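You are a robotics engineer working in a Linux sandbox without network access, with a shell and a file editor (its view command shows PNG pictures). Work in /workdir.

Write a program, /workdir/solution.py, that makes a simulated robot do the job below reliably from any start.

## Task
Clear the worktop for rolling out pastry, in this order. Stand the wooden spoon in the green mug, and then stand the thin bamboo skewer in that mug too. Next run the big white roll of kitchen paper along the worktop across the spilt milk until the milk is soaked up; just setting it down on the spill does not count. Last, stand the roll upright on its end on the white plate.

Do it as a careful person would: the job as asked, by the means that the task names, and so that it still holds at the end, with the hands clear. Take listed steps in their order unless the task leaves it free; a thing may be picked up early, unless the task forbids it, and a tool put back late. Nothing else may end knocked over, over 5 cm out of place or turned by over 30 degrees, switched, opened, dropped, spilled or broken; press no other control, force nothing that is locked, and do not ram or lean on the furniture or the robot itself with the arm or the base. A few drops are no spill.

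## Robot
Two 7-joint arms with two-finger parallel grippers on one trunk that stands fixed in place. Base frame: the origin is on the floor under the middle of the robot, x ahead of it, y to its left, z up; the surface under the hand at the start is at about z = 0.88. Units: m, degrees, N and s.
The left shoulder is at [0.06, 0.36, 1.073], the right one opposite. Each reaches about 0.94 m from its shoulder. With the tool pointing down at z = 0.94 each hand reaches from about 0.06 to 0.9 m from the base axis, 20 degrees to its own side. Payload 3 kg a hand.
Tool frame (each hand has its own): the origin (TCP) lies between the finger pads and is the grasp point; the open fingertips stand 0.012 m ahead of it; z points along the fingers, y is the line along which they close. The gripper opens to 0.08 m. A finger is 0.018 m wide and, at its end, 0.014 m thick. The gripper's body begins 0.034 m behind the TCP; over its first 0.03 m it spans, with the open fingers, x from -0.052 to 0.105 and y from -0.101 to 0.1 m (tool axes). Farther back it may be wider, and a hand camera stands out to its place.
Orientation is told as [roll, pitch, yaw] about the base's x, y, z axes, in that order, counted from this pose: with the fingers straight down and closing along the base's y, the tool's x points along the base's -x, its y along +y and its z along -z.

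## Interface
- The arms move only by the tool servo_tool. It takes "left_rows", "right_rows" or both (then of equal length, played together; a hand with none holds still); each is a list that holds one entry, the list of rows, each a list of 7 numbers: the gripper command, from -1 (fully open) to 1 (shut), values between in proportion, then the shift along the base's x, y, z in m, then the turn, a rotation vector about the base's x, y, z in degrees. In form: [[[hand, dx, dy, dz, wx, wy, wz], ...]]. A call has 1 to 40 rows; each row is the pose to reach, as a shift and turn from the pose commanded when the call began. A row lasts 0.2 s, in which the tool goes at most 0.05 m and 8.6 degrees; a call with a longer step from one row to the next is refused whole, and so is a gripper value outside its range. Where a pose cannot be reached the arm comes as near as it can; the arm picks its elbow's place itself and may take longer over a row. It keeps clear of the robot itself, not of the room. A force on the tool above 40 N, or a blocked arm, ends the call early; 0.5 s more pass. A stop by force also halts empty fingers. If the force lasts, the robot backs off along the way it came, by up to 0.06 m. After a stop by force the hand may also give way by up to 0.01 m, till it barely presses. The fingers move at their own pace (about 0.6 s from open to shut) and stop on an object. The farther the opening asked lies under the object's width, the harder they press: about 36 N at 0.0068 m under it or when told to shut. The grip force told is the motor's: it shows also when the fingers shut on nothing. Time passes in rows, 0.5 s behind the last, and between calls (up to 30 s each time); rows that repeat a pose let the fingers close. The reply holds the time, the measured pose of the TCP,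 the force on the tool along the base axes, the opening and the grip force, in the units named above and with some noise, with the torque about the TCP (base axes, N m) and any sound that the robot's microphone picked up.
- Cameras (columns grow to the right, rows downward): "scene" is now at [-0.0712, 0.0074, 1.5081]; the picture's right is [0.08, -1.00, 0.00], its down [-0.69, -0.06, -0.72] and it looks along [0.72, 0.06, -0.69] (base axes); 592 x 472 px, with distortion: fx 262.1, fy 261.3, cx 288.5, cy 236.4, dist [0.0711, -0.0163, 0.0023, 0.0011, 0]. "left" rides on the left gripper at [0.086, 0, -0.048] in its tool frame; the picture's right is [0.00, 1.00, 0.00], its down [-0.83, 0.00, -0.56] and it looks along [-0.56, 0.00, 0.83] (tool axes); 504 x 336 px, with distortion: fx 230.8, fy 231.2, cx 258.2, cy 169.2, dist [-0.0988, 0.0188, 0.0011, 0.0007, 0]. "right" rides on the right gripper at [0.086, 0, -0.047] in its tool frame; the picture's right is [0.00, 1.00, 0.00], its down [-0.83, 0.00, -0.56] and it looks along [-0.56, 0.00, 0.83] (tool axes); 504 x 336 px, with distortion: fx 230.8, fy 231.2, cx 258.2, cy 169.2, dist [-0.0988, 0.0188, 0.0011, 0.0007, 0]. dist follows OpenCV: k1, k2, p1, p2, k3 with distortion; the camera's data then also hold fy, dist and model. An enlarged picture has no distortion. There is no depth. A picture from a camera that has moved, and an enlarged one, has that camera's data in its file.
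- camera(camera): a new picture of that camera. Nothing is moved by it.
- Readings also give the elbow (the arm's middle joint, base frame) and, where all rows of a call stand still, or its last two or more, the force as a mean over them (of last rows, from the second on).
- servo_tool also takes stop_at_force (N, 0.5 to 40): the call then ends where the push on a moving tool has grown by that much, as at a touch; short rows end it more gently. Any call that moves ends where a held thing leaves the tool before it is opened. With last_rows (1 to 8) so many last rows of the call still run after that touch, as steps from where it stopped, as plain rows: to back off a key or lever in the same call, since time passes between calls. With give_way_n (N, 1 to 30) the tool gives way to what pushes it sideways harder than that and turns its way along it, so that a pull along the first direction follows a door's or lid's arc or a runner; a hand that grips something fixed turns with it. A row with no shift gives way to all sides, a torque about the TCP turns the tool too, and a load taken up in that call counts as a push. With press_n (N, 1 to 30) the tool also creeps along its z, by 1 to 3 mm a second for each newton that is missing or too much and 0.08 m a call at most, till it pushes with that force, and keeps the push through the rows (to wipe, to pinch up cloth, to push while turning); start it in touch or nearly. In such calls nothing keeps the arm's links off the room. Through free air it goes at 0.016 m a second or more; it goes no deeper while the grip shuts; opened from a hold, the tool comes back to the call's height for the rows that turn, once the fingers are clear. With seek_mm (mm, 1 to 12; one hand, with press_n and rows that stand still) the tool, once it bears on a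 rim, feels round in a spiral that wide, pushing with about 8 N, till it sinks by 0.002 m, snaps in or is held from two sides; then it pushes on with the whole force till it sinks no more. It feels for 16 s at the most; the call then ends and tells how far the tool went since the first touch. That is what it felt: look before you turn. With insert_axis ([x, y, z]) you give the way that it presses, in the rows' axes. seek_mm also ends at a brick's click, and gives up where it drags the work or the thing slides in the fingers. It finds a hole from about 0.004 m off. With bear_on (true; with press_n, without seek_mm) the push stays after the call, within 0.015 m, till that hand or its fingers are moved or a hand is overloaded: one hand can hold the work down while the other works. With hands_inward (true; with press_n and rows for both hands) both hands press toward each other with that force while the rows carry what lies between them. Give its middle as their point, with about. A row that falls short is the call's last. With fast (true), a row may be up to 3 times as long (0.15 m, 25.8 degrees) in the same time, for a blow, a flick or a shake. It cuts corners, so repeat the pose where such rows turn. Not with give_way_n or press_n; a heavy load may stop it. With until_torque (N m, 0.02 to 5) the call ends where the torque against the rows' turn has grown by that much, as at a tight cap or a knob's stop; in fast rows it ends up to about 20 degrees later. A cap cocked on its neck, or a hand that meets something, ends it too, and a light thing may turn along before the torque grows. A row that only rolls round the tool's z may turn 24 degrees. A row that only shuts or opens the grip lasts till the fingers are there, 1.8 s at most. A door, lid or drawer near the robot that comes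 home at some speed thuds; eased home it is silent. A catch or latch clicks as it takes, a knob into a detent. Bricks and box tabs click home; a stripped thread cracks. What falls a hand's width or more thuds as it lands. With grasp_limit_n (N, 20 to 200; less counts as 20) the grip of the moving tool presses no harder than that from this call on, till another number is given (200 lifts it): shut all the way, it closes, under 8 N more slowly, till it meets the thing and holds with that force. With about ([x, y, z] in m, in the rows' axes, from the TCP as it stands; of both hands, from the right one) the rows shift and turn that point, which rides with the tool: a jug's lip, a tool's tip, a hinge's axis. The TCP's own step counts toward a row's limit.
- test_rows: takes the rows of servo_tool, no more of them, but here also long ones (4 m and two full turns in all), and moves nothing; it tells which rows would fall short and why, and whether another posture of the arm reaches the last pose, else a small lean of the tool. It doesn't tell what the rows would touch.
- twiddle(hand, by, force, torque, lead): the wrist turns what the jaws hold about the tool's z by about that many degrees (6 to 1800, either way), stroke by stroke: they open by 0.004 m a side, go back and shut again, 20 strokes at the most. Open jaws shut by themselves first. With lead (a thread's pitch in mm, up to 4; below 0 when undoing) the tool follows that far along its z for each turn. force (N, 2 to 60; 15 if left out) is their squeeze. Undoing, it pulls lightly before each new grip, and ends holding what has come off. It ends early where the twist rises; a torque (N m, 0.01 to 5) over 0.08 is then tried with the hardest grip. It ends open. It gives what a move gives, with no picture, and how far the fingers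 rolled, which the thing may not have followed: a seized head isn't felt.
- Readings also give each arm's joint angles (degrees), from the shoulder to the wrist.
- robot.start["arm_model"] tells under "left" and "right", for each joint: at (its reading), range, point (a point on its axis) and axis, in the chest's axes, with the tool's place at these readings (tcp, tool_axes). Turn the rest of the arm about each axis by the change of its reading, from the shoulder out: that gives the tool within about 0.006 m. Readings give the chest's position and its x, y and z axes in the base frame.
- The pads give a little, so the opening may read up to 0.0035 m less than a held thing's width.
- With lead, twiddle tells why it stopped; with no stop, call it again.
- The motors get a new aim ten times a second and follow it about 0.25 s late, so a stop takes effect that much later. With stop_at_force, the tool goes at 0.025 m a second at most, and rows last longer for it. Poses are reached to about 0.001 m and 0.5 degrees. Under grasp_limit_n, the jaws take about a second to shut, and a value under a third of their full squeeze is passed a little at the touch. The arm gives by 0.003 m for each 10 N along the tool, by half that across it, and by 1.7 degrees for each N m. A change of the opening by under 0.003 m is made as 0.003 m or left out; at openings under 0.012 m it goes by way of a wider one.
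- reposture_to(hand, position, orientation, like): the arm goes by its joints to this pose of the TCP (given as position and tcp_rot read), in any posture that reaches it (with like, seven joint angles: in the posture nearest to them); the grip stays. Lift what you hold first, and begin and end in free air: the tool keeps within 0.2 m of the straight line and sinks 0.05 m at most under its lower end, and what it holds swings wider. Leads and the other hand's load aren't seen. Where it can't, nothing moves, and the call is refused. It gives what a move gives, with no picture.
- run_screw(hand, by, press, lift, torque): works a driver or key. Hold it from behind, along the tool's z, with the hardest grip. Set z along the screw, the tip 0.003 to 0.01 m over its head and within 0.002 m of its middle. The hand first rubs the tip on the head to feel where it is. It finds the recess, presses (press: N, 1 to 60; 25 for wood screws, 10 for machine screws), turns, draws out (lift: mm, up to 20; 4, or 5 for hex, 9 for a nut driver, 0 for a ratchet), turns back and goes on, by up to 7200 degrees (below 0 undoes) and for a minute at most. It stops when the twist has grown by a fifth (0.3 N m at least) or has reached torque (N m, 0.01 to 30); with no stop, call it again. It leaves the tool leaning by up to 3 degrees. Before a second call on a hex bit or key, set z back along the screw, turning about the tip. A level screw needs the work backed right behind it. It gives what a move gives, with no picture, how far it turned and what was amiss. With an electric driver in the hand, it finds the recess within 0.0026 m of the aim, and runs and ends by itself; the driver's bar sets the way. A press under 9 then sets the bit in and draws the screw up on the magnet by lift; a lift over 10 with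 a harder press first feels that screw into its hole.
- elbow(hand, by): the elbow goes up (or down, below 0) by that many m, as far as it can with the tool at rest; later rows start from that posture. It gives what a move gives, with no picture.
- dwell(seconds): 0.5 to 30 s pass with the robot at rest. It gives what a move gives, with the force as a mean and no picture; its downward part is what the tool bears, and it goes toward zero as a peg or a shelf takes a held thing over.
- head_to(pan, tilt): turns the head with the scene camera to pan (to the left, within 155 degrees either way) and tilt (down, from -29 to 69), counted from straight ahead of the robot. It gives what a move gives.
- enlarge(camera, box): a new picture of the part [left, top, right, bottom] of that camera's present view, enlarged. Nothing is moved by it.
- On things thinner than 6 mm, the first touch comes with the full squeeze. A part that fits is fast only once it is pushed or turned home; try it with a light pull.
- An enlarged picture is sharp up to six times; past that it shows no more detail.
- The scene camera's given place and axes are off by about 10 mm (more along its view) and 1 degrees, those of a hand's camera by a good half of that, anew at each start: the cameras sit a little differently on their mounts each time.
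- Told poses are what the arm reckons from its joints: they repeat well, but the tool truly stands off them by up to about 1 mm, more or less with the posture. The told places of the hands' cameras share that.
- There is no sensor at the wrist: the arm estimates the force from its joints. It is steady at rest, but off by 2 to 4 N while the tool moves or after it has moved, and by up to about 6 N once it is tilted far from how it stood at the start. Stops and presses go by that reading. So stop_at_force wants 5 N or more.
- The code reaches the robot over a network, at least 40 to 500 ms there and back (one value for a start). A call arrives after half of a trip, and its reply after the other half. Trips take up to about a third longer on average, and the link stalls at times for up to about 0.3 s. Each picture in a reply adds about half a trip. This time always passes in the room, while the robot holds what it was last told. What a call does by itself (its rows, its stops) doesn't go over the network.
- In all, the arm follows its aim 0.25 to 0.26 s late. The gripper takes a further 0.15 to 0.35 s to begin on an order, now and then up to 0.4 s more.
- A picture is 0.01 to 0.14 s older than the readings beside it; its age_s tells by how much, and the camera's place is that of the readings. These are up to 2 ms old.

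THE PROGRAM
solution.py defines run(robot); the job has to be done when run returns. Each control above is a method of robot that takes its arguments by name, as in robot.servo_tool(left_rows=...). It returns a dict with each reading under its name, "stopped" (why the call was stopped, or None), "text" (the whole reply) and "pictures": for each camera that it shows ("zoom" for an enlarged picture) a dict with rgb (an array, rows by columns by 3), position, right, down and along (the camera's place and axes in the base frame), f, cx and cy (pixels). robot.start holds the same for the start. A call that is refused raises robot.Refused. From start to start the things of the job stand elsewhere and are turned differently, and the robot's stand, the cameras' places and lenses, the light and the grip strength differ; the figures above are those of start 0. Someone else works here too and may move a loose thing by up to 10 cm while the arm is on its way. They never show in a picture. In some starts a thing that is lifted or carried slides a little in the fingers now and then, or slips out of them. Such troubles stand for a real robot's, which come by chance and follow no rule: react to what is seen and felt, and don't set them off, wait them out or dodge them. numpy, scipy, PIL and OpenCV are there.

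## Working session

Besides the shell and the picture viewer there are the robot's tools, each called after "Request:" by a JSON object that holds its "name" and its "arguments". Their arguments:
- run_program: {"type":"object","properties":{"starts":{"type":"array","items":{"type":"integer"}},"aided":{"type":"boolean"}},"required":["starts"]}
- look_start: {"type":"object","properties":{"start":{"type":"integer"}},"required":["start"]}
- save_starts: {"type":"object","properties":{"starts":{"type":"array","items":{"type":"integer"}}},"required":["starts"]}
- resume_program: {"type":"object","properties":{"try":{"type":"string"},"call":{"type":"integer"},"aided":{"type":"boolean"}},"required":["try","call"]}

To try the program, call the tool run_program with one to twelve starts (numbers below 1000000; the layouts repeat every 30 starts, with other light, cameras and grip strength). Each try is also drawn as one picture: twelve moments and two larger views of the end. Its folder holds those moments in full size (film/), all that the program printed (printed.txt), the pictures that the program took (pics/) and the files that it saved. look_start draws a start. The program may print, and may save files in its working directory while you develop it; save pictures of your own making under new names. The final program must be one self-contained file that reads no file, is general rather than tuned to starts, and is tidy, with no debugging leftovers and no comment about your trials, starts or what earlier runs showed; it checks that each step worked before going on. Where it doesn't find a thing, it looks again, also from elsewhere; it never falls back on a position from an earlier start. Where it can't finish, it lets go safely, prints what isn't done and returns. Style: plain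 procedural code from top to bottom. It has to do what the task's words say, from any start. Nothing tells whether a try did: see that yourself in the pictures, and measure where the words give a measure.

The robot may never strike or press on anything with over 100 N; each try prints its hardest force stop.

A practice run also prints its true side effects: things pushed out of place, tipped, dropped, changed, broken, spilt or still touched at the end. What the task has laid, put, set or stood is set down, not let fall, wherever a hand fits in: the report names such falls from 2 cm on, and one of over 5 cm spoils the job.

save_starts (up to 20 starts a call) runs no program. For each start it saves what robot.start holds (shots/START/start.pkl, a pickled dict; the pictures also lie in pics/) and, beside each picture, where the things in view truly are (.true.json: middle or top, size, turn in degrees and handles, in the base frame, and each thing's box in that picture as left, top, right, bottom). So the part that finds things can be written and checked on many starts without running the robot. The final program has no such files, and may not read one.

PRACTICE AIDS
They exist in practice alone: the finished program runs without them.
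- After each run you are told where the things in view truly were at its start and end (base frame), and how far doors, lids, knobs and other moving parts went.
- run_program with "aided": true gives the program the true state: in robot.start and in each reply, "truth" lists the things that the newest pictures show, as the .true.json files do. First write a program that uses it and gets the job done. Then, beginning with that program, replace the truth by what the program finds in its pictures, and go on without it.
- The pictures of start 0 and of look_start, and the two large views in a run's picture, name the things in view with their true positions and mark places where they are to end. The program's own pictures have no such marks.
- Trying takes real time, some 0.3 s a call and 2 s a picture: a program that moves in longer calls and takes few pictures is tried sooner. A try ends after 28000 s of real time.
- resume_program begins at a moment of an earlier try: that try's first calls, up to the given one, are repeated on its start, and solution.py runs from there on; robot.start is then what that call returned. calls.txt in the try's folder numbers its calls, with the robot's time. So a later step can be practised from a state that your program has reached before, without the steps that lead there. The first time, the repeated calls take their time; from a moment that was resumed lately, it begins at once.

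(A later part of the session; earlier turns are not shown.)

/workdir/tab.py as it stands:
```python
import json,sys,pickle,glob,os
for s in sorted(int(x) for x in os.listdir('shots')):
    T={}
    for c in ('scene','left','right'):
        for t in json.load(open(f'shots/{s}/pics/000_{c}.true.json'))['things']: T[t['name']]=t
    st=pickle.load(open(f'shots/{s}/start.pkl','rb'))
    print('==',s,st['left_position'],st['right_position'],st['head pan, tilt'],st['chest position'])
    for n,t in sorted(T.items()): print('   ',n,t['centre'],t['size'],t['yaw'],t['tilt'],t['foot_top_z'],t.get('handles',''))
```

View /tmp/m6.png

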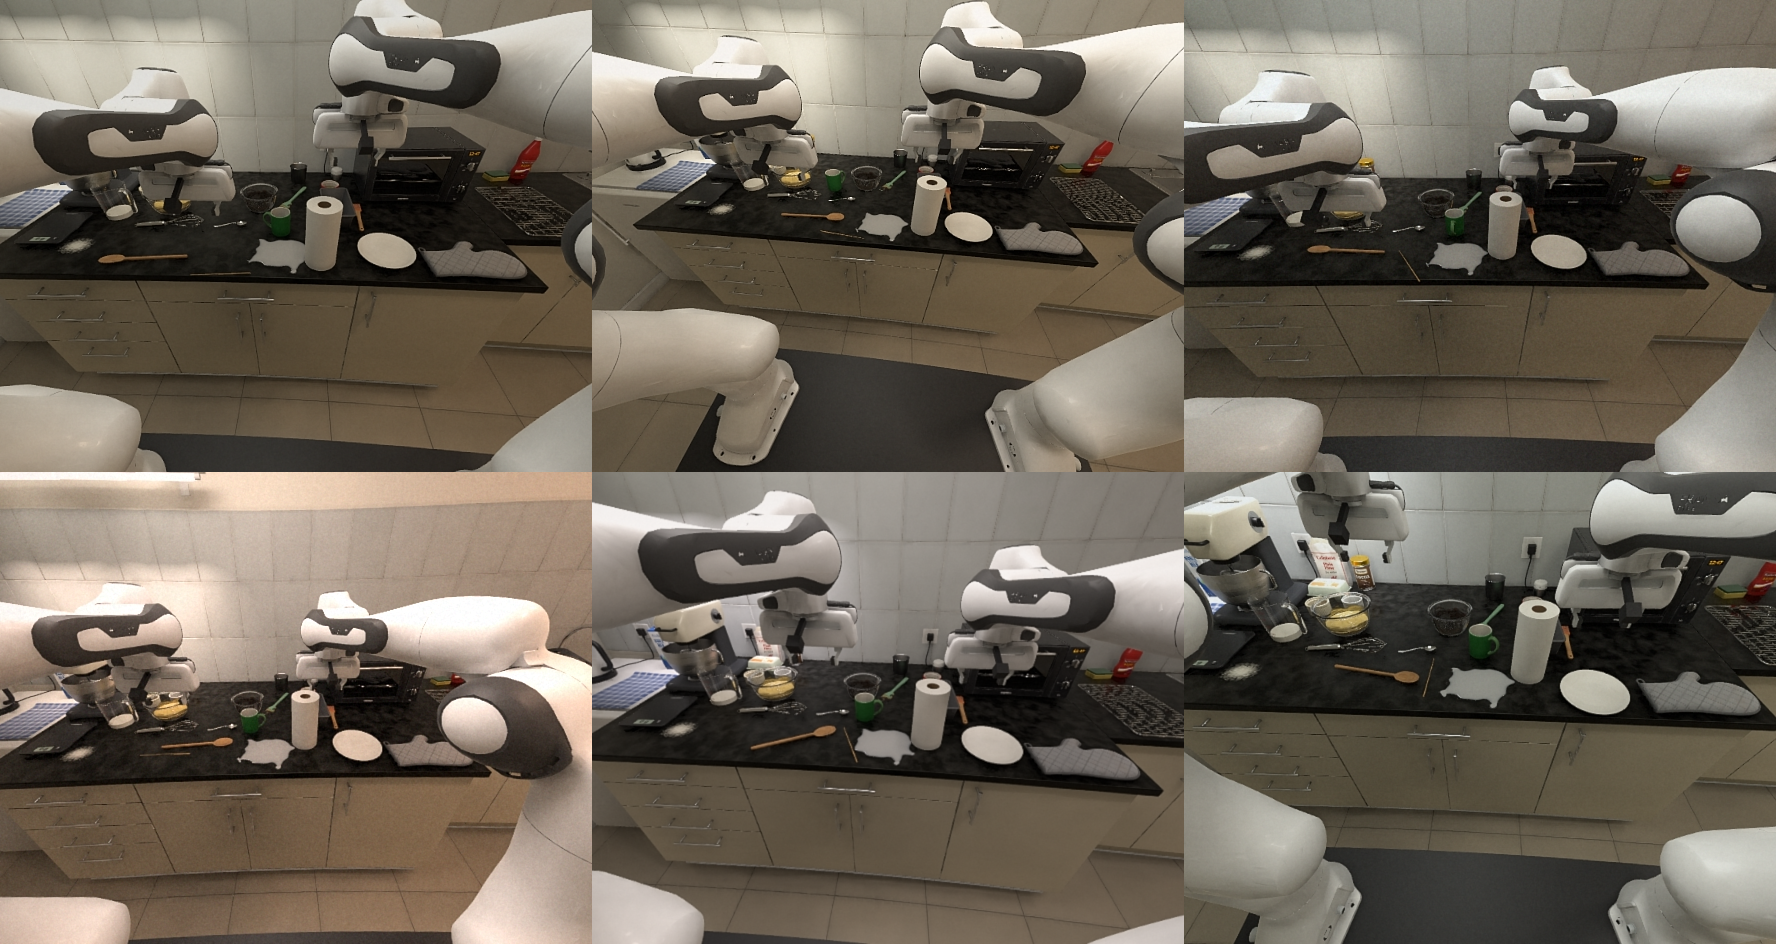

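```bash
cd /workdir; python3 tab.py | sed -n '/== 20/,$p' | cut -c1-120
cat > lib.py <<'E'
import numpy as np, cv2, pickle, json
def project(p,P):
    P=np.asarray(P,float); d=P-p['position']
    z=d@p['along']; x=d@p['right']/z; y=d@p['down']/z
    if 'dist' in p and p['dist'] is not None:
        k1,k2,p1,p2,k3=p['dist']; r2=x*x+y*y; s=1+k1*r2+k2*r2**2+k3*r2**3
        x,y=x*s+2*p1*x*y+p2*(r2+2*x*x), y*s+p1*(r2+2*y*y)+2*p2*x*y
    return np.stack([p['cx']+p['f']*x,p['cy']+p.get('fy',p['f'])*y],-1)
def top(p,x0=.45,x1=1.15,y0=-.55,y1=.8,res=.002,z=.88):
    xs=np.arange(x1,x0,-res); ys=np.arange(y1,y0,-res)
    X,Y=np.meshgrid(xs,ys,indexing='ij')
    uv=project(p,np.stack([X,Y,np.full_like(X,z)],-1)).astype(np.float32)
    return cv2.remap(p['rgb'],uv[...,0],uv[...,1],cv2.INTER_LINEAR)
def load(s): return pickle.load(open(f'/workdir/shots/{s}/start.pkl','rb'))
def truth(s):
    T={}
    for c in ('scene','left','right'):
        for t in json.load(open(f'/workdir/shots/{s}/pics/000_{c}.true.json'))['things']: T[t['name']]=t
    return T
def loadpic(path):
    p=json.load(open(path[:-4]+'.json')); p={k:(np.array(v) if isinstance(v,list) else v) for k,v in p.items()}
    p['rgb']=cv2.imread(path)[...,::-1].copy(); return p
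def save(n,im): cv2.imwrite(n,im[...,::-1])
def grid(ims,cols):
    h=max(i.shape[0] for i in ims); w=max(i.shape[1] for i in ims)
    rows=(len(ims)+cols-1)//cols
    W=np.zeros((h*rows,w*cols,3),np.uint8)
    for i,im in enumerate(ims): W[h*(i//cols):h*(i//cols)+im.shape[0],w*(i%cols):w*(i%cols)+im.shape[1]]=im
    return W
E
python3 -c "
from lib import *
for k in (0,15):
    ims=[]
    for s in range(k,k+15):
        im=top(load(s)['pictures']['scene'],res=.0024); cv2.putText(im,str(s),(5,25),0,.8,(255,255,0),2); ims.append(im)
    save(f'/tmp/t{k}.png',grid(ims,3))
"
```

```text
== 20 [0.4787, 0.3303, 1.2896] [0.6376, -0.204, 1.2271] [9.4, 39.8] [-0.0003, 0.0001, 1.0731]
    bamboo skewer [0.592, 0.375, 0.882] [0.2, 0.004, 0.003] 72.0 0 [0.88, 0.883] 
    kitchen roll [0.732, -0.085, 0.995] [0.112, 0.112, 0.23] -113.0 0 [0.88, 1.11] 
    mug [0.84, 0.152, 0.927] [0.116, 0.078, 0.095] -90.0 0 [0.88, 0.975] [[0.84, 0.098, 0.935]]
    side plate [0.627, -0.279, 0.89] [0.2, 0.197, 0.02] -180.0 0 [0.88, 0.9] 
    wooden spoon [0.699, 0.305, 0.888] [0.299, 0.048, 0.016] -81.0 0 [0.88, 0.896] [[0.691, 0.364, 0.886]]
== 21 [0.4447, 0.2897, 1.2082] [0.6156, -0.1737, 1.2185] [3.8, 37.1] [0.0001, 0.0002, 1.0729]
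    bamboo skewer [0.573, 0.378, 0.882] [0.2, 0.004, 0.003] 89.0 0 [0.88, 0.883] 
    kitchen roll [0.668, -0.017, 0.995] [0.112, 0.112, 0.23] -101.0 0 [0.88, 1.11] 
    loaf tin [0.905, -0.095, 0.915] [0.25, 0.13, 0.07] 2.0 0 [0.88, 0.95] 
    mug [0.79, 0.186, 0.927] [0.116, 0.078, 0.095] -5.0 0 [0.88, 0.975] [[0.843, 0.181, 0.935]]
    pastry brush [0.88, -0.195, 0.886] [0.206, 0.036, 0.011] -2.0 0 [0.88, 0.891] [[0.841, -0.194, 0.885]]
    side plate [0.637, -0.227, 0.89] [0.2, 0.197, 0.02] -3.0 0 [0.88, 0.9] 
    wooden spoon [0.648, 0.399, 0.888] [0.299, 0.048, 0.016] 84.0 0 [0.88, 0.896] [[0.642, 0.34, 0.886]]
== 22 [0.5547, 0.3326, 1.2008] [0.5749, -0.2577, 1.2139] [-8.3, 37.4] [0.0, 0.0001, 1.0729]
    bamboo skewer [0.624, 0.235, 0.882] [0.2, 0.004, 0.003] -81.0 0 [0.88, 0.883] 
    kitchen roll [0.614, -0.118, 0.995] [0.112, 0.112, 0.23] -175.0 0 [0.88, 1.11] 
    mug [0.781, -0.022, 0.927] [0.116, 0.078, 0.095] 147.0 0 [0.88, 0.975] [[0.736, 0.006, 0.935]]
    side plate [0.604, -0.315, 0.89] [0.2, 0.197, 0.02] -82.0 0 [0.88, 0.9] 
    teaspoon [0.8, 0.26, 0.887] [0.14, 0.029, 0.014] -82.0 0 [0.88, 0.894] [[0.797, 0.279, 0.887]]
    whisk [0.785, 0.51, 0.907] [0.289, 0.056, 0.053] -87.0 0 [0.88, 0.933] [[0.779, 0.59, 0.894]]
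    wooden spoon [0.685, 0.457, 0.888] [0.299, 0.048, 0.016] -89.0 0 [0.88, 0.896] [[0.684, 0.516, 0.886]]
== 23 [0.5667, 0.4037, 1.2546] [0.5615, -0.1832, 1.2642] [11.0, 46.5] [0.0001, -0.0, 1.073]
    bamboo skewer [0.624, 0.264, 0.882] [0.2, 0.004, 0.003] -83.0 0 [0.88, 0.883] 
    kitchen roll [0.666, -0.061, 0.995] [0.112, 0.112, 0.23] -68.0 0 [0.88, 1.11] 
    mug [0.769, 0.115, 0.927] [0.116, 0.078, 0.095] -71.0 0 [0.88, 0.975] [[0.786, 0.064, 0.935]]
    side plate [0.64, -0.3, 0.89] [0.2, 0.197, 0.02] -90.0 0 [0.88, 0.9] 
    wooden spoon [0.598, 0.62, 0.888] [0.299, 0.048, 0.016] -132.0 0 [0.88, 0.896] [[0.638, 0.664, 0.886]]
== 24 [0.4535, 0.1725, 1.2874] [0.4681, -0.1266, 1.2877] [1.8, 33.6] [0.0, -0.0, 1.0732]
    bamboo skewer [0.696, 0.297, 0.882] [0.2, 0.004, 0.003] 97.0 0 [0.88, 0.883] 
    kitchen roll [0.649, -0.166, 0.995] [0.112, 0.112, 0.23] 5.0 0 [0.88, 1.11] 
    mug [0.806, 0.082, 0.927] [0.116, 0.078, 0.095] 82.0 0 [0.88, 0.975] [[0.813, 0.135, 0.935]]
    side plate [0.69, -0.35, 0.89] [0.2, 0.197, 0.02] -90.0 0 [0.88, 0.9] 
    wooden spoon [0.605, 0.322, 0.888] [0.299, 0.048, 0.016] -69.0 0 [0.88, 0.896] [[0.584, 0.378, 0.886]]
== 25 [0.5578, 0.2954, 1.2198] [0.4604, -0.1544, 1.2933] [-2.6, 31.9] [-0.0, -0.0001, 1.073]
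    bamboo skewer [0.628, 0.337, 0.882] [0.2, 0.004, 0.003] -77.0 0 [0.88, 0.883] 
    kitchen roll [0.703, -0.127, 0.995] [0.112, 0.112, 0.23] 146.0 0 [0.88, 1.11] 
    mug [0.812, 0.064, 0.927] [0.116, 0.078, 0.095] -60.0 0 [0.88, 0.975] [[0.839, 0.018, 0.935]]
    side plate [0.696, -0.341, 0.89] [0.2, 0.197, 0.02] -179.0 0 [0.88, 0.9] 
    teaspoon [0.85, 0.26, 0.887] [0.14, 0.029, 0.014] -82.0 0 [0.88, 0.894] [[0.847, 0.279, 0.887]]
    wooden spoon [0.721, 0.32, 0.888] [0.299, 0.048, 0.016] 102.0 0 [0.88, 0.896] [[0.733, 0.262, 0.886]]
== 26 [0.5218, 0.2839, 1.2392] [0.5633, -0.201, 1.2828] [-2.6, 35.9] [-0.0002, -0.0, 1.073]
    bamboo skewer [0.564, 0.328, 0.882] [0.2, 0.004, 0.003] -61.0 0 [0.88, 0.883] 
    kitchen roll [0.623, -0.123, 0.995] [0.112, 0.112, 0.23] 173.0 0 [0.88, 1.11] 
    mug [0.779, 0.098, 0.927] [0.116, 0.078, 0.095] -167.0 0 [0.88, 0.975] [[0.726, 0.086, 0.935]]
    side plate [0.64, -0.3, 0.89] [0.2, 0.197, 0.02] -90.0 0 [0.88, 0.9] 
    wooden spoon [0.669, 0.328, 0.888] [0.299, 0.048, 0.016] -93.0 0 [0.88, 0.896] [[0.673, 0.387, 0.886]]
== 27 [0.5891, 0.3459, 1.2085] [0.5165, -0.099, 1.2063] [7.1, 36.0] [-0.0, 0.0001, 1.0729]
    bamboo skewer [0.659, 0.436, 0.882] [0.2, 0.004, 0.003] 105.0 0 [0.88, 0.883] 
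    kitchen roll [0.703, -0.079, 0.995] [0.112, 0.112, 0.23] -68.0 0 [0.88, 1.11] 
    mug [0.817, 0.151, 0.927] [0.116, 0.078, 0.095] 89.0 0 [0.88, 0.975] [[0.819, 0.204, 0.935]]
    side plate [0.659, -0.274, 0.89] [0.2, 0.197, 0.02] -93.0 0 [0.88, 0.9] 
    teaspoon [0.85, 0.31, 0.887] [0.14, 0.029, 0.014] -82.0 0 [0.88, 0.894] [[0.847, 0.329, 0.887]]
    wooden spoon [0.733, 0.448, 0.888] [0.299, 0.048, 0.016] 85.0 0 [0.88, 0.896] [[0.728, 0.389, 0.886]]
== 28 [0.5013, 0.302, 1.2917] [0.6021, -0.1625, 1.2777] [6.4, 33.3] [-0.0, 0.0001, 1.073]
    bamboo skewer [0.644, 0.38, 0.882] [0.2, 0.004, 0.003] -123.0 0 [0.88, 0.883] 
    kitchen roll [0.653, -0.216, 0.995] [0.112, 0.112, 0.23] 14.0 0 [0.88, 1.11] 
    mug [0.818, 0.11, 0.927] [0.116, 0.078, 0.095] -13.0 0 [0.88, 0.975] [[0.871, 0.098, 0.935]]
    side plate [0.886, -0.394, 0.89] [0.2, 0.197, 0.02] 95.0 0 [0.88, 0.9] 
    wooden spoon [0.737, 0.481, 0.888] [0.299, 0.048, 0.016] -95.0 0 [0.88, 0.896] [[0.742, 0.54, 0.886]]
== 29 [0.5966, 0.3288, 1.2566] [0.4997, -0.1558, 1.2961] [4.0, 44.1] [0.0001, 0.0, 1.073]
    bamboo skewer [0.58, 0.2, 0.882] [0.2, 0.004, 0.003] -163.0 0 [0.88, 0.883] 
    kitchen roll [0.575, -0.074, 0.995] [0.112, 0.112, 0.23] -29.0 0 [0.88, 1.11] 
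    mug [0.775, 0.12, 0.927] [0.116, 0.078, 0.095] 112.0 0 [0.88, 0.975] [[0.755, 0.17, 0.935]]
    side plate [0.635, -0.277, 0.89] [0.2, 0.197, 0.02] 90.0 0 [0.88, 0.9] 
    teaspoon [0.8, 0.31, 0.887] [0.14, 0.029, 0.014] -82.0 0 [0.88, 0.894] [[0.797, 0.329, 0.887]]
    wooden spoon [0.559, 0.415, 0.888] [0.299, 0.048, 0.016] 75.0 0 [0.88, 0.896] [[0.544, 0.357, 0.886]]
```

View /tmp/t15.png

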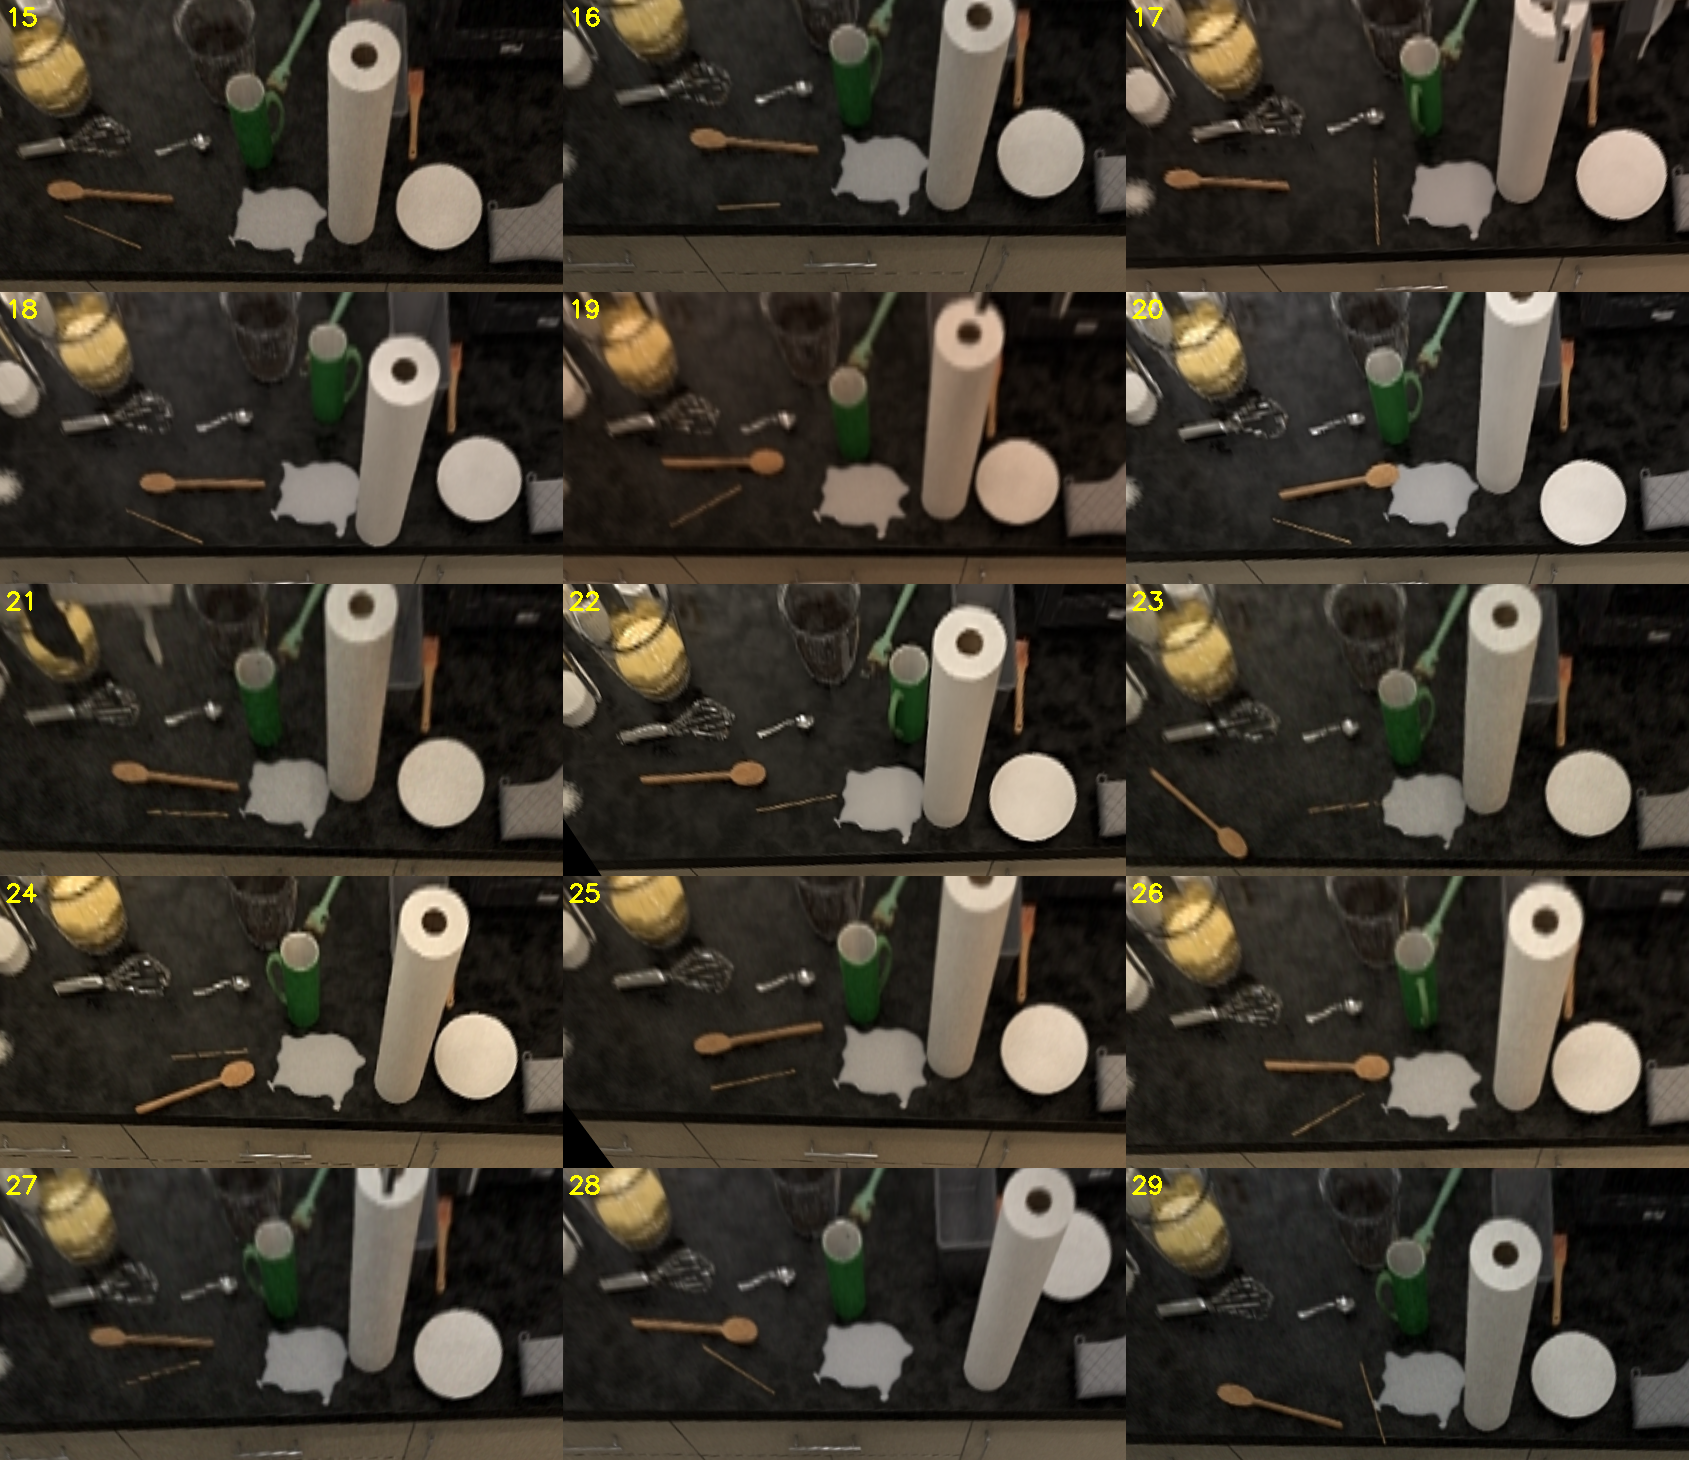

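```bash
cd /workdir; cat > kin.py <<'E'
import numpy as np
from scipy.spatial.transform import Rotation as Rot
R0=np.diag([-1.,1,-1])
def rot(axis,deg):
    a=np.asarray(axis,float); t=np.radians(deg); K=np.array([[0,-a[2],a[1]],[a[2],0,-a[0]],[-a[1],a[0],0]])
    return np.eye(3)+np.sin(t)*K+(1-np.cos(t))*K@K
def fk(m,q,chest=np.array([0,0,1.073])):
    R=np.eye(3); t=chest.copy(); pts=[]; axs=[]
    for p,a,d in zip(np.array(m['point']),np.array(m['axis']),np.asarray(q)-m['at']):
        pts.append(R@p+t); axs.append(R@a)
        Q=rot(a/np.linalg.norm(a),d); t=t+R@(p-Q@p); R=R@Q
    return R@m['tcp']+t, R@np.array(m['tool_axes']).T, np.array(pts), np.array(axs)
def ik(m,p,R,q0,pref=None,n=60):
    q=np.array(q0,float); lo,hi=np.array(m['range']).T
    for i in range(n):
        P,Q,pts,axs=fk(m,q)
        e=np.r_[p-P,0.3*Rot.from_matrix(R@Q.T).as_rotvec()]
        J=np.vstack([np.cross(axs,P-pts).T,0.3*axs.T])
        Ji=J.T@np.linalg.inv(J@J.T+1e-4*np.eye(6))
        d=Ji@e
        if pref is not None and i<n-15: d+= (np.eye(7)-Ji@J)@np.radians(pref-q)*np.array([1,1,1,1,1,1,1])*0.1
        d*=min(1,0.3/max(1e-9,np.abs(d).max()))
        q=np.clip(q+np.degrees(d),lo+2,hi-2)
    return q,np.linalg.norm(e),pts
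E
python3 -c "
from kin import *; from lib import *
np.set_printoptions(precision=2,suppress=True,linewidth=150)
m=load(0)['arm_model']['left']
rng=np.random.default_rng(0); lo,hi=np.array(m['range']).T
for mug in ([.83,.1,1.08],[.88,-.02,1.08],[.97,.38,1.08]):
 for cam in (1,-1):
  for psi in (0,-30,-60,-90):
   for dl in (0,20,40):
    z=np.array([np.cos(np.radians(psi))*np.cos(np.radians(dl)),np.sin(np.radians(psi))*np.cos(np.radians(dl)),-np.sin(np.radians(dl))])
    y=np.cross(z,[0,0,cam]); y/=np.linalg.norm(y); R=np.c_[np.cross(y,z),y,z]
    best=None
    for k in range(8):
        q0=np.array([10,20,0,70,rng.uniform(-150,150),120,rng.uniform(-200,110)])
        q,e,pts=ik(m,np.array(mug),R,q0,q0)
        mg=np.minimum(q-lo,hi-q).min()
        if e<1e-3 and (best is None or mg>best[0]): best=(mg,q,pts[3],pts[4])
    print(mug,'camtop' if R[2,0]>0 else 'camlow',psi,dl,*( (best[1].round(),best[2],best[3]) if best else ['--']))
"
```

```text
[0.83, 0.1, 1.08] camtop 0 0 [  10.   32.   14.   92. -147.   42.  -34.] [0.29 0.3  1.3 ] [0.62 0.15 1.15]
[0.83, 0.1, 1.08] camtop 0 20 [  13.   32.    6.   86. -113.   19.  -62.] [0.29 0.3  1.3 ] [0.65 0.18 1.19]
[0.83, 0.1, 1.08] camtop 0 40 [ -10.   38.   37.   85.  -76.   31. -110.] [0.31 0.35 1.28] [0.65 0.18 1.19]
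[0.83, 0.1, 1.08] camtop -30 0 [ 20.  32.  -3.  91. 158.  35.  20.] [0.28 0.28 1.3 ] [0.64 0.18 1.16]
[0.83, 0.1, 1.08] camtop -30 20 [ 23.  34.  -2.  82. 123.  10.  54.] [0.29 0.27 1.29] [0.64 0.13 1.2 ]
[0.83, 0.1, 1.08] camtop -30 40 [ 59.  45. -53.  85.  84.  32. 117.] [0.25 0.17 1.26] [0.63 0.12 1.18]
[0.83, 0.1, 1.08] camtop -60 0 [  1.  37.  13.  87. 110.  52.  47.] [0.31 0.34 1.28] [0.67 0.25 1.14]
[0.83, 0.1, 1.08] camtop -60 20 [19. 34. -8. 84. 94. 46. 70.] [0.3  0.29 1.29] [0.67 0.22 1.18]
[0.83, 0.1, 1.08] camtop -60 40 [ 35.  38. -30.  78.  74.  51.  94.] [0.29 0.25 1.28] [0.67 0.2  1.21]
[0.83, 0.1, 1.08] camtop -90 0 [-15.  60.  38.  59.  62.  72.  70.] [0.37 0.39 1.17] [0.75 0.31 1.11]
[0.83, 0.1, 1.08] camtop -90 20 [ 17.  53. -22.  56.  89.  86.  74.] [0.35 0.3  1.2 ] [0.75 0.29 1.17]
[0.83, 0.1, 1.08] camtop -90 40 [ 25.  56. -37.  48.  80.  87.  83.] [0.35 0.28 1.2 ] [0.74 0.25 1.22]
[0.83, 0.1, 1.08] camlow 0 0 [  26.   32.   -5.   91. -144.   37. -207.] [0.28 0.26 1.3 ] [0.62 0.14 1.16]
[0.83, 0.1, 1.08] camlow 0 20 [ 55.  52. -39.  74. 104. -13. -65.] [0.27 0.15 1.22] [0.62 0.02 1.12]
[0.83, 0.1, 1.08] camlow 0 40 [ 12.  32.   8.  87. -56.  20.  63.] [0.29 0.3  1.3 ] [0.65 0.18 1.18]
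[0.83, 0.1, 1.08] camlow -30 0 [  25.   32.   -9.   91.  158.   36. -157.] [0.28 0.27 1.3 ] [0.63 0.17 1.16]
[0.83, 0.1, 1.08] camlow -30 20 [  24.   34.   -3.   82.  123.   10. -125.] [0.28 0.26 1.29] [0.64 0.13 1.2 ]
[0.83, 0.1, 1.08] camlow -30 40 [ 52.  40. -42.  86.  76.  26. -62.] [0.26 0.2  1.28] [0.63 0.13 1.18]
[0.83, 0.1, 1.08] camlow -60 0 [  -6.   38.   23.   86.  106.   49. -134.] [0.32 0.36 1.27] [0.67 0.25 1.14]
[0.83, 0.1, 1.08] camlow -60 20 [  12.   34.    2.   84.   89.   43. -110.] [0.3  0.31 1.29] [0.67 0.22 1.18]
[0.83, 0.1, 1.08] camlow -60 40 [ 10.  35.   6.  80.  52.  39. -80.] [0.3  0.31 1.29] [0.67 0.2  1.2 ]
[0.83, 0.1, 1.08] camlow -90 0 [   3.   55.    2.   58.   90.   85. -113.] [0.36 0.34 1.19] [0.75 0.31 1.11]
[0.83, 0.1, 1.08] camlow -90 20 [   4.   51.    4.   56.   69.   77. -104.] [0.36 0.33 1.21] [0.74 0.29 1.17]
[0.83, 0.1, 1.08] camlow -90 40 [ -2.  52.  23.  51.  33.  71. -88.] [0.36 0.34 1.21] [0.74 0.26 1.21]
[0.88, -0.02, 1.08] camtop 0 0 [  29.   53.   -4.   59. -124.   33.  -48.] [0.33 0.22 1.2 ] [0.67 0.05 1.14]
[0.88, -0.02, 1.08] camtop 0 20 [ 22.  53.   6.  56. -88.  26. -88.] [0.34 0.24 1.2 ] [0.69 0.07 1.15]
[0.88, -0.02, 1.08] camtop 0 40 [  32.   55.  -10.   50.  -26.   32. -134.] [0.33 0.21 1.19] [0.68 0.04 1.17]
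[0.88, -0.02, 1.08] camtop -30 0 [  22.   69.   -3.   49.  -17.  -30. -162.] [0.36 0.24 1.11] [0.71 0.11 1.  ]
[0.88, -0.02, 1.08] camtop -30 20 [  -1.   66.   42.   53.  -85.    4. -133.] [0.37 0.31 1.15] [0.73 0.14 1.09]
[0.88, -0.02, 1.08] camtop -30 40 [   1.   61.   44.   55.  -50.   27. -166.] [0.36 0.3  1.17] [0.71 0.11 1.15]
[0.88, -0.02, 1.08] camtop -60 0 [ 12.  56.  15.  56. 104.  39.  57.] [0.35 0.27 1.18] [0.71 0.12 1.13]
[0.88, -0.02, 1.08] camtop -60 20 [ 34.  57. -25.  53.  99.  45.  88.] [0.33 0.22 1.18] [0.71 0.1  1.15]
[0.88, -0.02, 1.08] camtop -60 40 --
[0.88, -0.02, 1.08] camtop -90 0 --
[0.88, -0.02, 1.08] camtop -90 20 --
[0.88, -0.02, 1.08] camtop -90 40 --
[0.88, -0.02, 1.08] camlow 0 0 [   2.   60.   45.   63. -148.   47.  116.] [0.36 0.29 1.18] [0.67 0.06 1.12]
[0.88, -0.02, 1.08] camlow 0 20 [   2.   61.   48.   58. -117.   41.   88.] [0.36 0.29 1.18] [0.68 0.07 1.15]
[0.88, -0.02, 1.08] camlow 0 40 [ 38.  56. -22.  51. -12.  31.  41.] [0.32 0.2  1.18] [0.68 0.04 1.16]
[0.88, -0.02, 1.08] camlow -30 0 --
[0.88, -0.02, 1.08] camlow -30 20 [ 40.  58. -21.  53.  92.   7. -76.] [0.31 0.18 1.18] [0.66 0.01 1.13]
[0.88, -0.02, 1.08] camlow -30 40 [ 13.  54.  20.  58. -18.  21.   2.] [0.35 0.27 1.2 ] [0.69 0.09 1.15]
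[0.88, -0.02, 1.08] camlow -60 0 [  21.   55.   -1.   56.  114.   45. -121.] [0.35 0.25 1.19] [0.71 0.12 1.13]
[0.88, -0.02, 1.08] camlow -60 20 [ 20.  54.   2.  53.  78.  36. -92.] [0.34 0.25 1.19] [0.71 0.1  1.15]
[0.88, -0.02, 1.08] camlow -60 40 [ 16.  61.  13.  39.  29.  44. -56.] [0.36 0.25 1.16] [0.72 0.11 1.18]
[0.88, -0.02, 1.08] camlow -90 0 --
[0.88, -0.02, 1.08] camlow -90 20 --
[0.88, -0.02, 1.08] camlow -90 40 --
[0.97, 0.38, 1.08] camtop 0 0 [  -5.   71.    9.   48.   -4.  -28. -185.] [0.39 0.38 1.1 ] [0.76 0.37 0.99]
[0.97, 0.38, 1.08] camtop 0 20 [ -21.   63.   30.   50.  -81.    4. -126.] [0.37 0.43 1.15] [0.76 0.45 1.1 ]
[0.97, 0.38, 1.08] camtop 0 40 [ -14.   57.   24.   53.  -30.   24. -168.] [0.36 0.4  1.18] [0.76 0.4  1.15]
[0.97, 0.38, 1.08] camtop -30 0 [ -2.  56.  -7.  55. 120.  42.  58.] [0.37 0.38 1.18] [0.75 0.42 1.13]
[0.97, 0.38, 1.08] camtop -30 20 [ 10.  59. -30.  51. 102.  42.  90.] [0.37 0.35 1.18] [0.76 0.4  1.15]
[0.97, 0.38, 1.08] camtop -30 40 --
[0.97, 0.38, 1.08] camtop -60 0 --
[0.97, 0.38, 1.08] camtop -60 20 --
[0.97, 0.38, 1.08] camtop -60 40 --
[0.97, 0.38, 1.08] camtop -90 0 --
[0.97, 0.38, 1.08] camtop -90 20 --
[0.97, 0.38, 1.08] camtop -90 40 --
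[0.97, 0.38, 1.08] camlow 0 0 [  3.  72. -15.  47.  -5. -28.  19.] [0.39 0.37 1.1 ] [0.76 0.41 1.  ]
[0.97, 0.38, 1.08] camlow 0 20 [ 20.  64. -35.  50.  92.   8. -62.] [0.37 0.3  1.15] [0.76 0.3  1.11]
[0.97, 0.38, 1.08] camlow 0 40 [-1. 54. -0. 54.  3. 21. -3.] [0.36 0.37 1.19] [0.75 0.37 1.15]
[0.97, 0.38, 1.08] camlow -30 0 [ -13.   57.   17.   54.  105.   34. -125.] [0.37 0.41 1.18] [0.75 0.42 1.13]
[0.97, 0.38, 1.08] camlow -30 20 [  6.  57. -20.  51.  95.  38. -90.] [0.37 0.36 1.18] [0.76 0.4  1.15]
[0.97, 0.38, 1.08] camlow -30 40 [-19.  66.  39.  38.  -4.  40. -42.] [0.38 0.41 1.14] [0.77 0.43 1.16]
[0.97, 0.38, 1.08] camlow -60 0 --
[0.97, 0.38, 1.08] camlow -60 20 --
[0.97, 0.38, 1.08] camlow -60 40 --
[0.97, 0.38, 1.08] camlow -90 0 --
[0.97, 0.38, 1.08] camlow -90 20 --
[0.97, 0.38, 1.08] camlow -90 40 --
```

```bash
cd /workdir; cat > core0.py <<'E'
import numpy as np, cv2, time
from scipy.spatial.transform import Rotation as Rot
np.set_printoptions(precision=4,suppress=True,linewidth=160)
R0=np.diag([-1.,1,-1]); UP=np.array([0,0,1.])
S={}
def rot(axis,deg):
    a=np.asarray(axis,float); return Rot.from_rotvec(a/np.linalg.norm(a)*np.radians(deg)).as_matrix()
def call(name,**kw):
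    r=getattr(S['robot'],name)(**kw)
    if 'left_position' in r: S['now']=r
    if 'truth' in r and r['truth']:
        tt=r['truth']; tt=tt['things'] if isinstance(tt,dict) else tt
        for t in tt: S.setdefault('T',{})[t['name']]=t
    return r
def pose(h):
    r=S['now']; return np.array(r[h+'_position']),Rot.from_euler('xyz',r[h+'_tcp_rot'],degrees=True).as_matrix()@R0
def begin(robot):
    S['robot']=robot; S['now']=robot.start; S['grip']={'left':-1,'right':-1}; S['T']={}
    tt=robot.start.get('truth') or []
    tt=tt['things'] if isinstance(tt,dict) else tt
    for t in tt: S['T'][t['name']]=t
def stat(h,tag=''):
    r=S['now']; print(tag,'t',r['time'],'p',r[h+'_position'],'rot',r[h+'_tcp_rot'],'F',r[h+'_wrist_force'],'M',r[h+'_torque'],'op',r[h+'_opening'],r[h+'_grasp_force'],'q',r[h+'_joint angles'],'STOP' if r['stopped'] else '',r['stopped'] or '')
def go(h,targets,step=.035,turn=7.5,hold=0,**kw):
    p,R=pose(h); path=[]
    for P,Q in targets:
        P=np.array(P,float); Q=R if Q is None else Q
        w=Rot.from_matrix(Q@R.T).as_rotvec()
        n=max(1,int(np.ceil(max(np.linalg.norm(P-p)/step,np.degrees(np.linalg.norm(w))/turn))))
        path+=[(p+(P-p)*i/n,Rot.from_rotvec(w*i/n).as_matrix()@R) for i in range(1,n+1)]
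        p,R=P,Q
    path+=[path[-1]]*hold
    for k in range(0,len(path),40):
        p,R=pose(h)
        rows=[[S['grip'][h],*map(float,P-p),*map(float,Rot.from_matrix(Q@R.T).as_rotvec(degrees=True))] for P,Q in path[k:k+40]]
        r=call('servo_tool',**{h+'_rows':[rows]},**kw)
        if r['stopped']: break
    return r
def grip(h,w,n=1,**kw):
    S['grip'][h]=float(np.clip(1-2*w/.08,-1,1))
    return call('servo_tool',**{h+'_rows':[[[S['grip'][h],0,0,0,0,0,0]]*n]},**kw)
def aim(psi,dl):
    "fingers point to azimuth psi, dl below level, camera on top"
    return rot(UP,psi+180)@rot([0,1,0],90-dl)@R0
def down(yaw): return rot(UP,yaw)@R0
def zoom(cam,P,half):
    pic=call('camera',camera=cam)['pictures'][cam]
    d=np.array(P)-pic['position']; z=d@pic['along']; u=pic['cx']+pic['f']*(d@pic['right'])/z; v=pic['cy']+pic['f']*(d@pic['down'])/z
    H,W=pic['rgb'].shape[:2]; a=half*pic['f']/z
    return call('enlarge',camera=cam,box=[int(max(0,u-a)),int(max(0,v-a)),int(min(W,u+a)),int(min(H,v+a))])
E
cat > e1.py <<'E'
def run(robot):
    begin(robot)
    print(robot.start.get('truth'))
    T=S['T']; sp=T['wooden spoon']; mg=T['mug']
    a=np.radians(mg['yaw']); M=np.array(mg['centre'])-.0185*np.array([np.cos(a),np.sin(a),0]); print('mug',M)
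    a=np.radians(sp['yaw']); u=np.array([np.cos(a),np.sin(a),0]); C=np.array(sp['centre'])
    r=go('left',[([.66,.42,1.16],down(0))]); print(r['text'],list(r['pictures']))
    r=call('camera',camera='left'); print(r['text'])
    r=call('enlarge',camera='left',box=[126,84,378,252]); print(r['text'],{k:(v.shape if k=='rgb' else v) for k,v in r['pictures']['zoom'].items()})
    # camera on the side away from the bowl; bowl at tool -x
    G=C-u*.075; R=down(sp['yaw'])
    go('left',[([G[0],G[1],1.0],R)]); stat('left','above')
    call('camera',camera='left')
    grip('left',.045)
    go('left',[([G[0],G[1],.905],R)]); stat('left','low')
    call('camera',camera='left')
    go('left',[([G[0],G[1],.885],R)],step=.003,stop_at_force=6); stat('left','touch')
    p,_=pose('left'); go('left',[([p[0],p[1],.8935],R)]); stat('left','back')
    grip('left',0); stat('left','shut')
    call('camera',camera='left')
    zoom('scene',G+[0,0,.05],.2)
    go('left',[([G[0],G[1],1.0],R)],step=.02); stat('left','lift')
    call('camera',camera='left')
    zoom('scene',G+[0,0,.15],.2)
    go('left',[([.7,.4,1.2],aim(-60,0))],step=.025,turn=6); stat('left','upright')
    call('camera',camera='left')
    zoom('scene',[.7,.4,1.15],.22)
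    call('camera',camera='right')
    go('left',[([M[0],M[1],1.22],aim(-60,0))],step=.025,turn=6); stat('left','over')
    call('camera',camera='left'); call('camera',camera='right')
    zoom('scene',M+[0,0,.15],.2)
    print(S['T'])
E
cat core0.py e1.py > solution.py
```

```text
(no output)
```

Request:
{"name": "run_program", "arguments": {"starts": [0], "aided": true}}

```text
start 0: the program ran to its end; ended at 26 s after 28 calls; force stops 0; side effects: wooden spoon is still touched; picture: runs/003_start0/film.png
truly, at the start (base frame, m): wooden spoon middle [0.739, 0.461, 0.888], turned 98.0 degrees; mug middle [0.835, 0.082, 0.927], turned 179.0 degrees; bamboo skewer middle [0.604, 0.513, 0.882], turned -86.0 degrees; kitchen roll middle [0.632, -0.077, 0.995], turned -128.0 degrees; side plate middle [0.69, -0.3, 0.89], turned -90.0 degrees
truly, at the end (base frame, m): wooden spoon middle [0.859, 0.072, 1.145], turned -60.0 degrees; mug middle [0.835, 0.082, 0.927], turned 179.0 degrees; bamboo skewer middle [0.604, 0.513, 0.882], turned -86.0 degrees; kitchen roll middle [0.632, -0.077, 0.995], turned -128.0 degrees; side plate middle [0.69, -0.3, 0.89], turned -90.0 degrees; small glass bowl middle [1.0, 0.2, 0.925], turned -90.0 degrees; teaspoon middle [0.85, 0.31, 0.887], turned -82.0 degrees; loaf tin middle [0.955, -0.145, 0.915], turned 2.0 degrees; silicone spatula middle [1.089, 0.048, 0.886], turned 154.0 degrees
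truly, parts that move: baking cupboard drawer slides from 0 (shut) to 475 (open) mm: 0 at the start, 0 to 0 on the way, 0 at the end
 1.6, -2.6] M [-0.19, -0.21, 0.21] op 0.0113 35.4 q [8.2, 29.2, -12.9, 88.8, 7.1, 63.0, 91.6]  
upright t 20.7 p [0.7002, 0.4007, 1.2007] rot [69.6, 89.8, -170.1] F [-0.3, 2.3, -0.8] M [0.18, -0.1, -0.12] op 0.0113 36.1 q [-18.4, 9.3, -2.9, 111.4, 94.9, 82.4, 59.3]  
over t 25.4 p [0.8531, 0.0809, 1.2194] rot [166.6, 89.8, -73.6] F [-0.3, 2.6, -0.9] M [0.1, -0.23, -0.04] op 0.0113 35.9 q [5.6, 34.2, 10.5, 73.4, 101.0, 46.7, 66.0]  
{'wooden spoon': {'name': 'wooden spoon', 'centre': [0.859, 0.072, 1.145], 'size': [0.299, 0.048, 0.016], 'yaw': -60.0, 'tilt': 94, 'foot_top_z': [0.996, 1.295], 'handles': [[0.857, 0.074, 1.205]]}, 'mug': {'name': 'mug', 'centre': [0.835, 0.082, 0.927], 'size': [0.116, 0.078, 0.095], 'yaw': 179.0, 'tilt': 0, 'foot_top_z': [0.88, 0.975], 'handles': [[0.782, 0.083, 0.935]]}, 'bamboo skewer': {'name': 'bamboo skewer', 'centre': [0.604, 0.513, 0.882], 'size': [0.2, 0.004, 0.003], 'yaw': -86.0, 'tilt': 0, 'foot_top_z': [0.88, 0.883]}, 'kitchen roll': {'name': 'kitchen roll', 'centre': [0.632, -0.077, 0.995], 'size': [0.112, 0.112, 0.23], 'yaw': -128.0, 'tilt': 0, 'foot_top_z': [0.88, 1.11]}, 'side plate': {'name': 'side plate', 'centre': [0.69, -0.3, 0.89], 'size': [0.2, 0.197, 0.02], 'yaw': -90.0, 'tilt': 0, 'foot_top_z': [0.88, 0.9]}, 'whisk': {'name': 'whisk', 'centre': [0.835, 0.56, 0.907], 'size': [0.289, 0.056, 0.053], 'yaw': -87.0, 'tilt': 0, 'foot_top_z': [0.88, 0.933], 'handles': [[0.829, 0.64, 0.894]]}, 'teaspoon': {'name': 'teaspoon', 'centre': [0.85, 0.31, 0.887], 'size': [0.14, 0.029, 0.014], 'yaw': -82.0, 'tilt': 0, 'foot_top_z': [0.88, 0.894], 'handles': [[0.847, 0.329, 0.887]]}, 'large glass bowl': {'name':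 'large glass bowl', 'centre': [0.98, 0.6, 0.932], 'size': [0.212, 0.212, 0.105], 'yaw': -90.0, 'tilt': 0, 'foot_top_z': [0.88, 0.985]}, 'baking cupboard drawer': {'name': 'baking cupboard drawer', 'centre': [0.786, 0.2, 0.758], 'handles': [[0.542, 0.2, 0.777]], 'moves': 'slides', 'axis': [-1.0, 0.0, 0.0], 'now': 0.0, 'shut_open': [0.0, 0.475]}, 'small glass bowl': {'name': 'small glass bowl', 'centre': [1.0, 0.2, 0.925], 'size': [0.171, 0.171, 0.09], 'yaw': -90.0, 'tilt': 0, 'foot_top_z': [0.88, 0.97]}, 'loaf tin': {'name': 'loaf tin', 'centre': [0.955, -0.145, 0.915], 'size': [0.25, 0.13, 0.07], 'yaw': 2.0, 'tilt': 0, 'foot_top_z': [0.88, 0.95]}, 'silicone spatula': {'name': 'silicone spatula', 'centre': [1.089, 0.048, 0.886], 'size': [0.269, 0.052, 0.012], 'yaw': 154.0, 'tilt': 5, 'foot_top_z': [0.876, 0.895]}}
```

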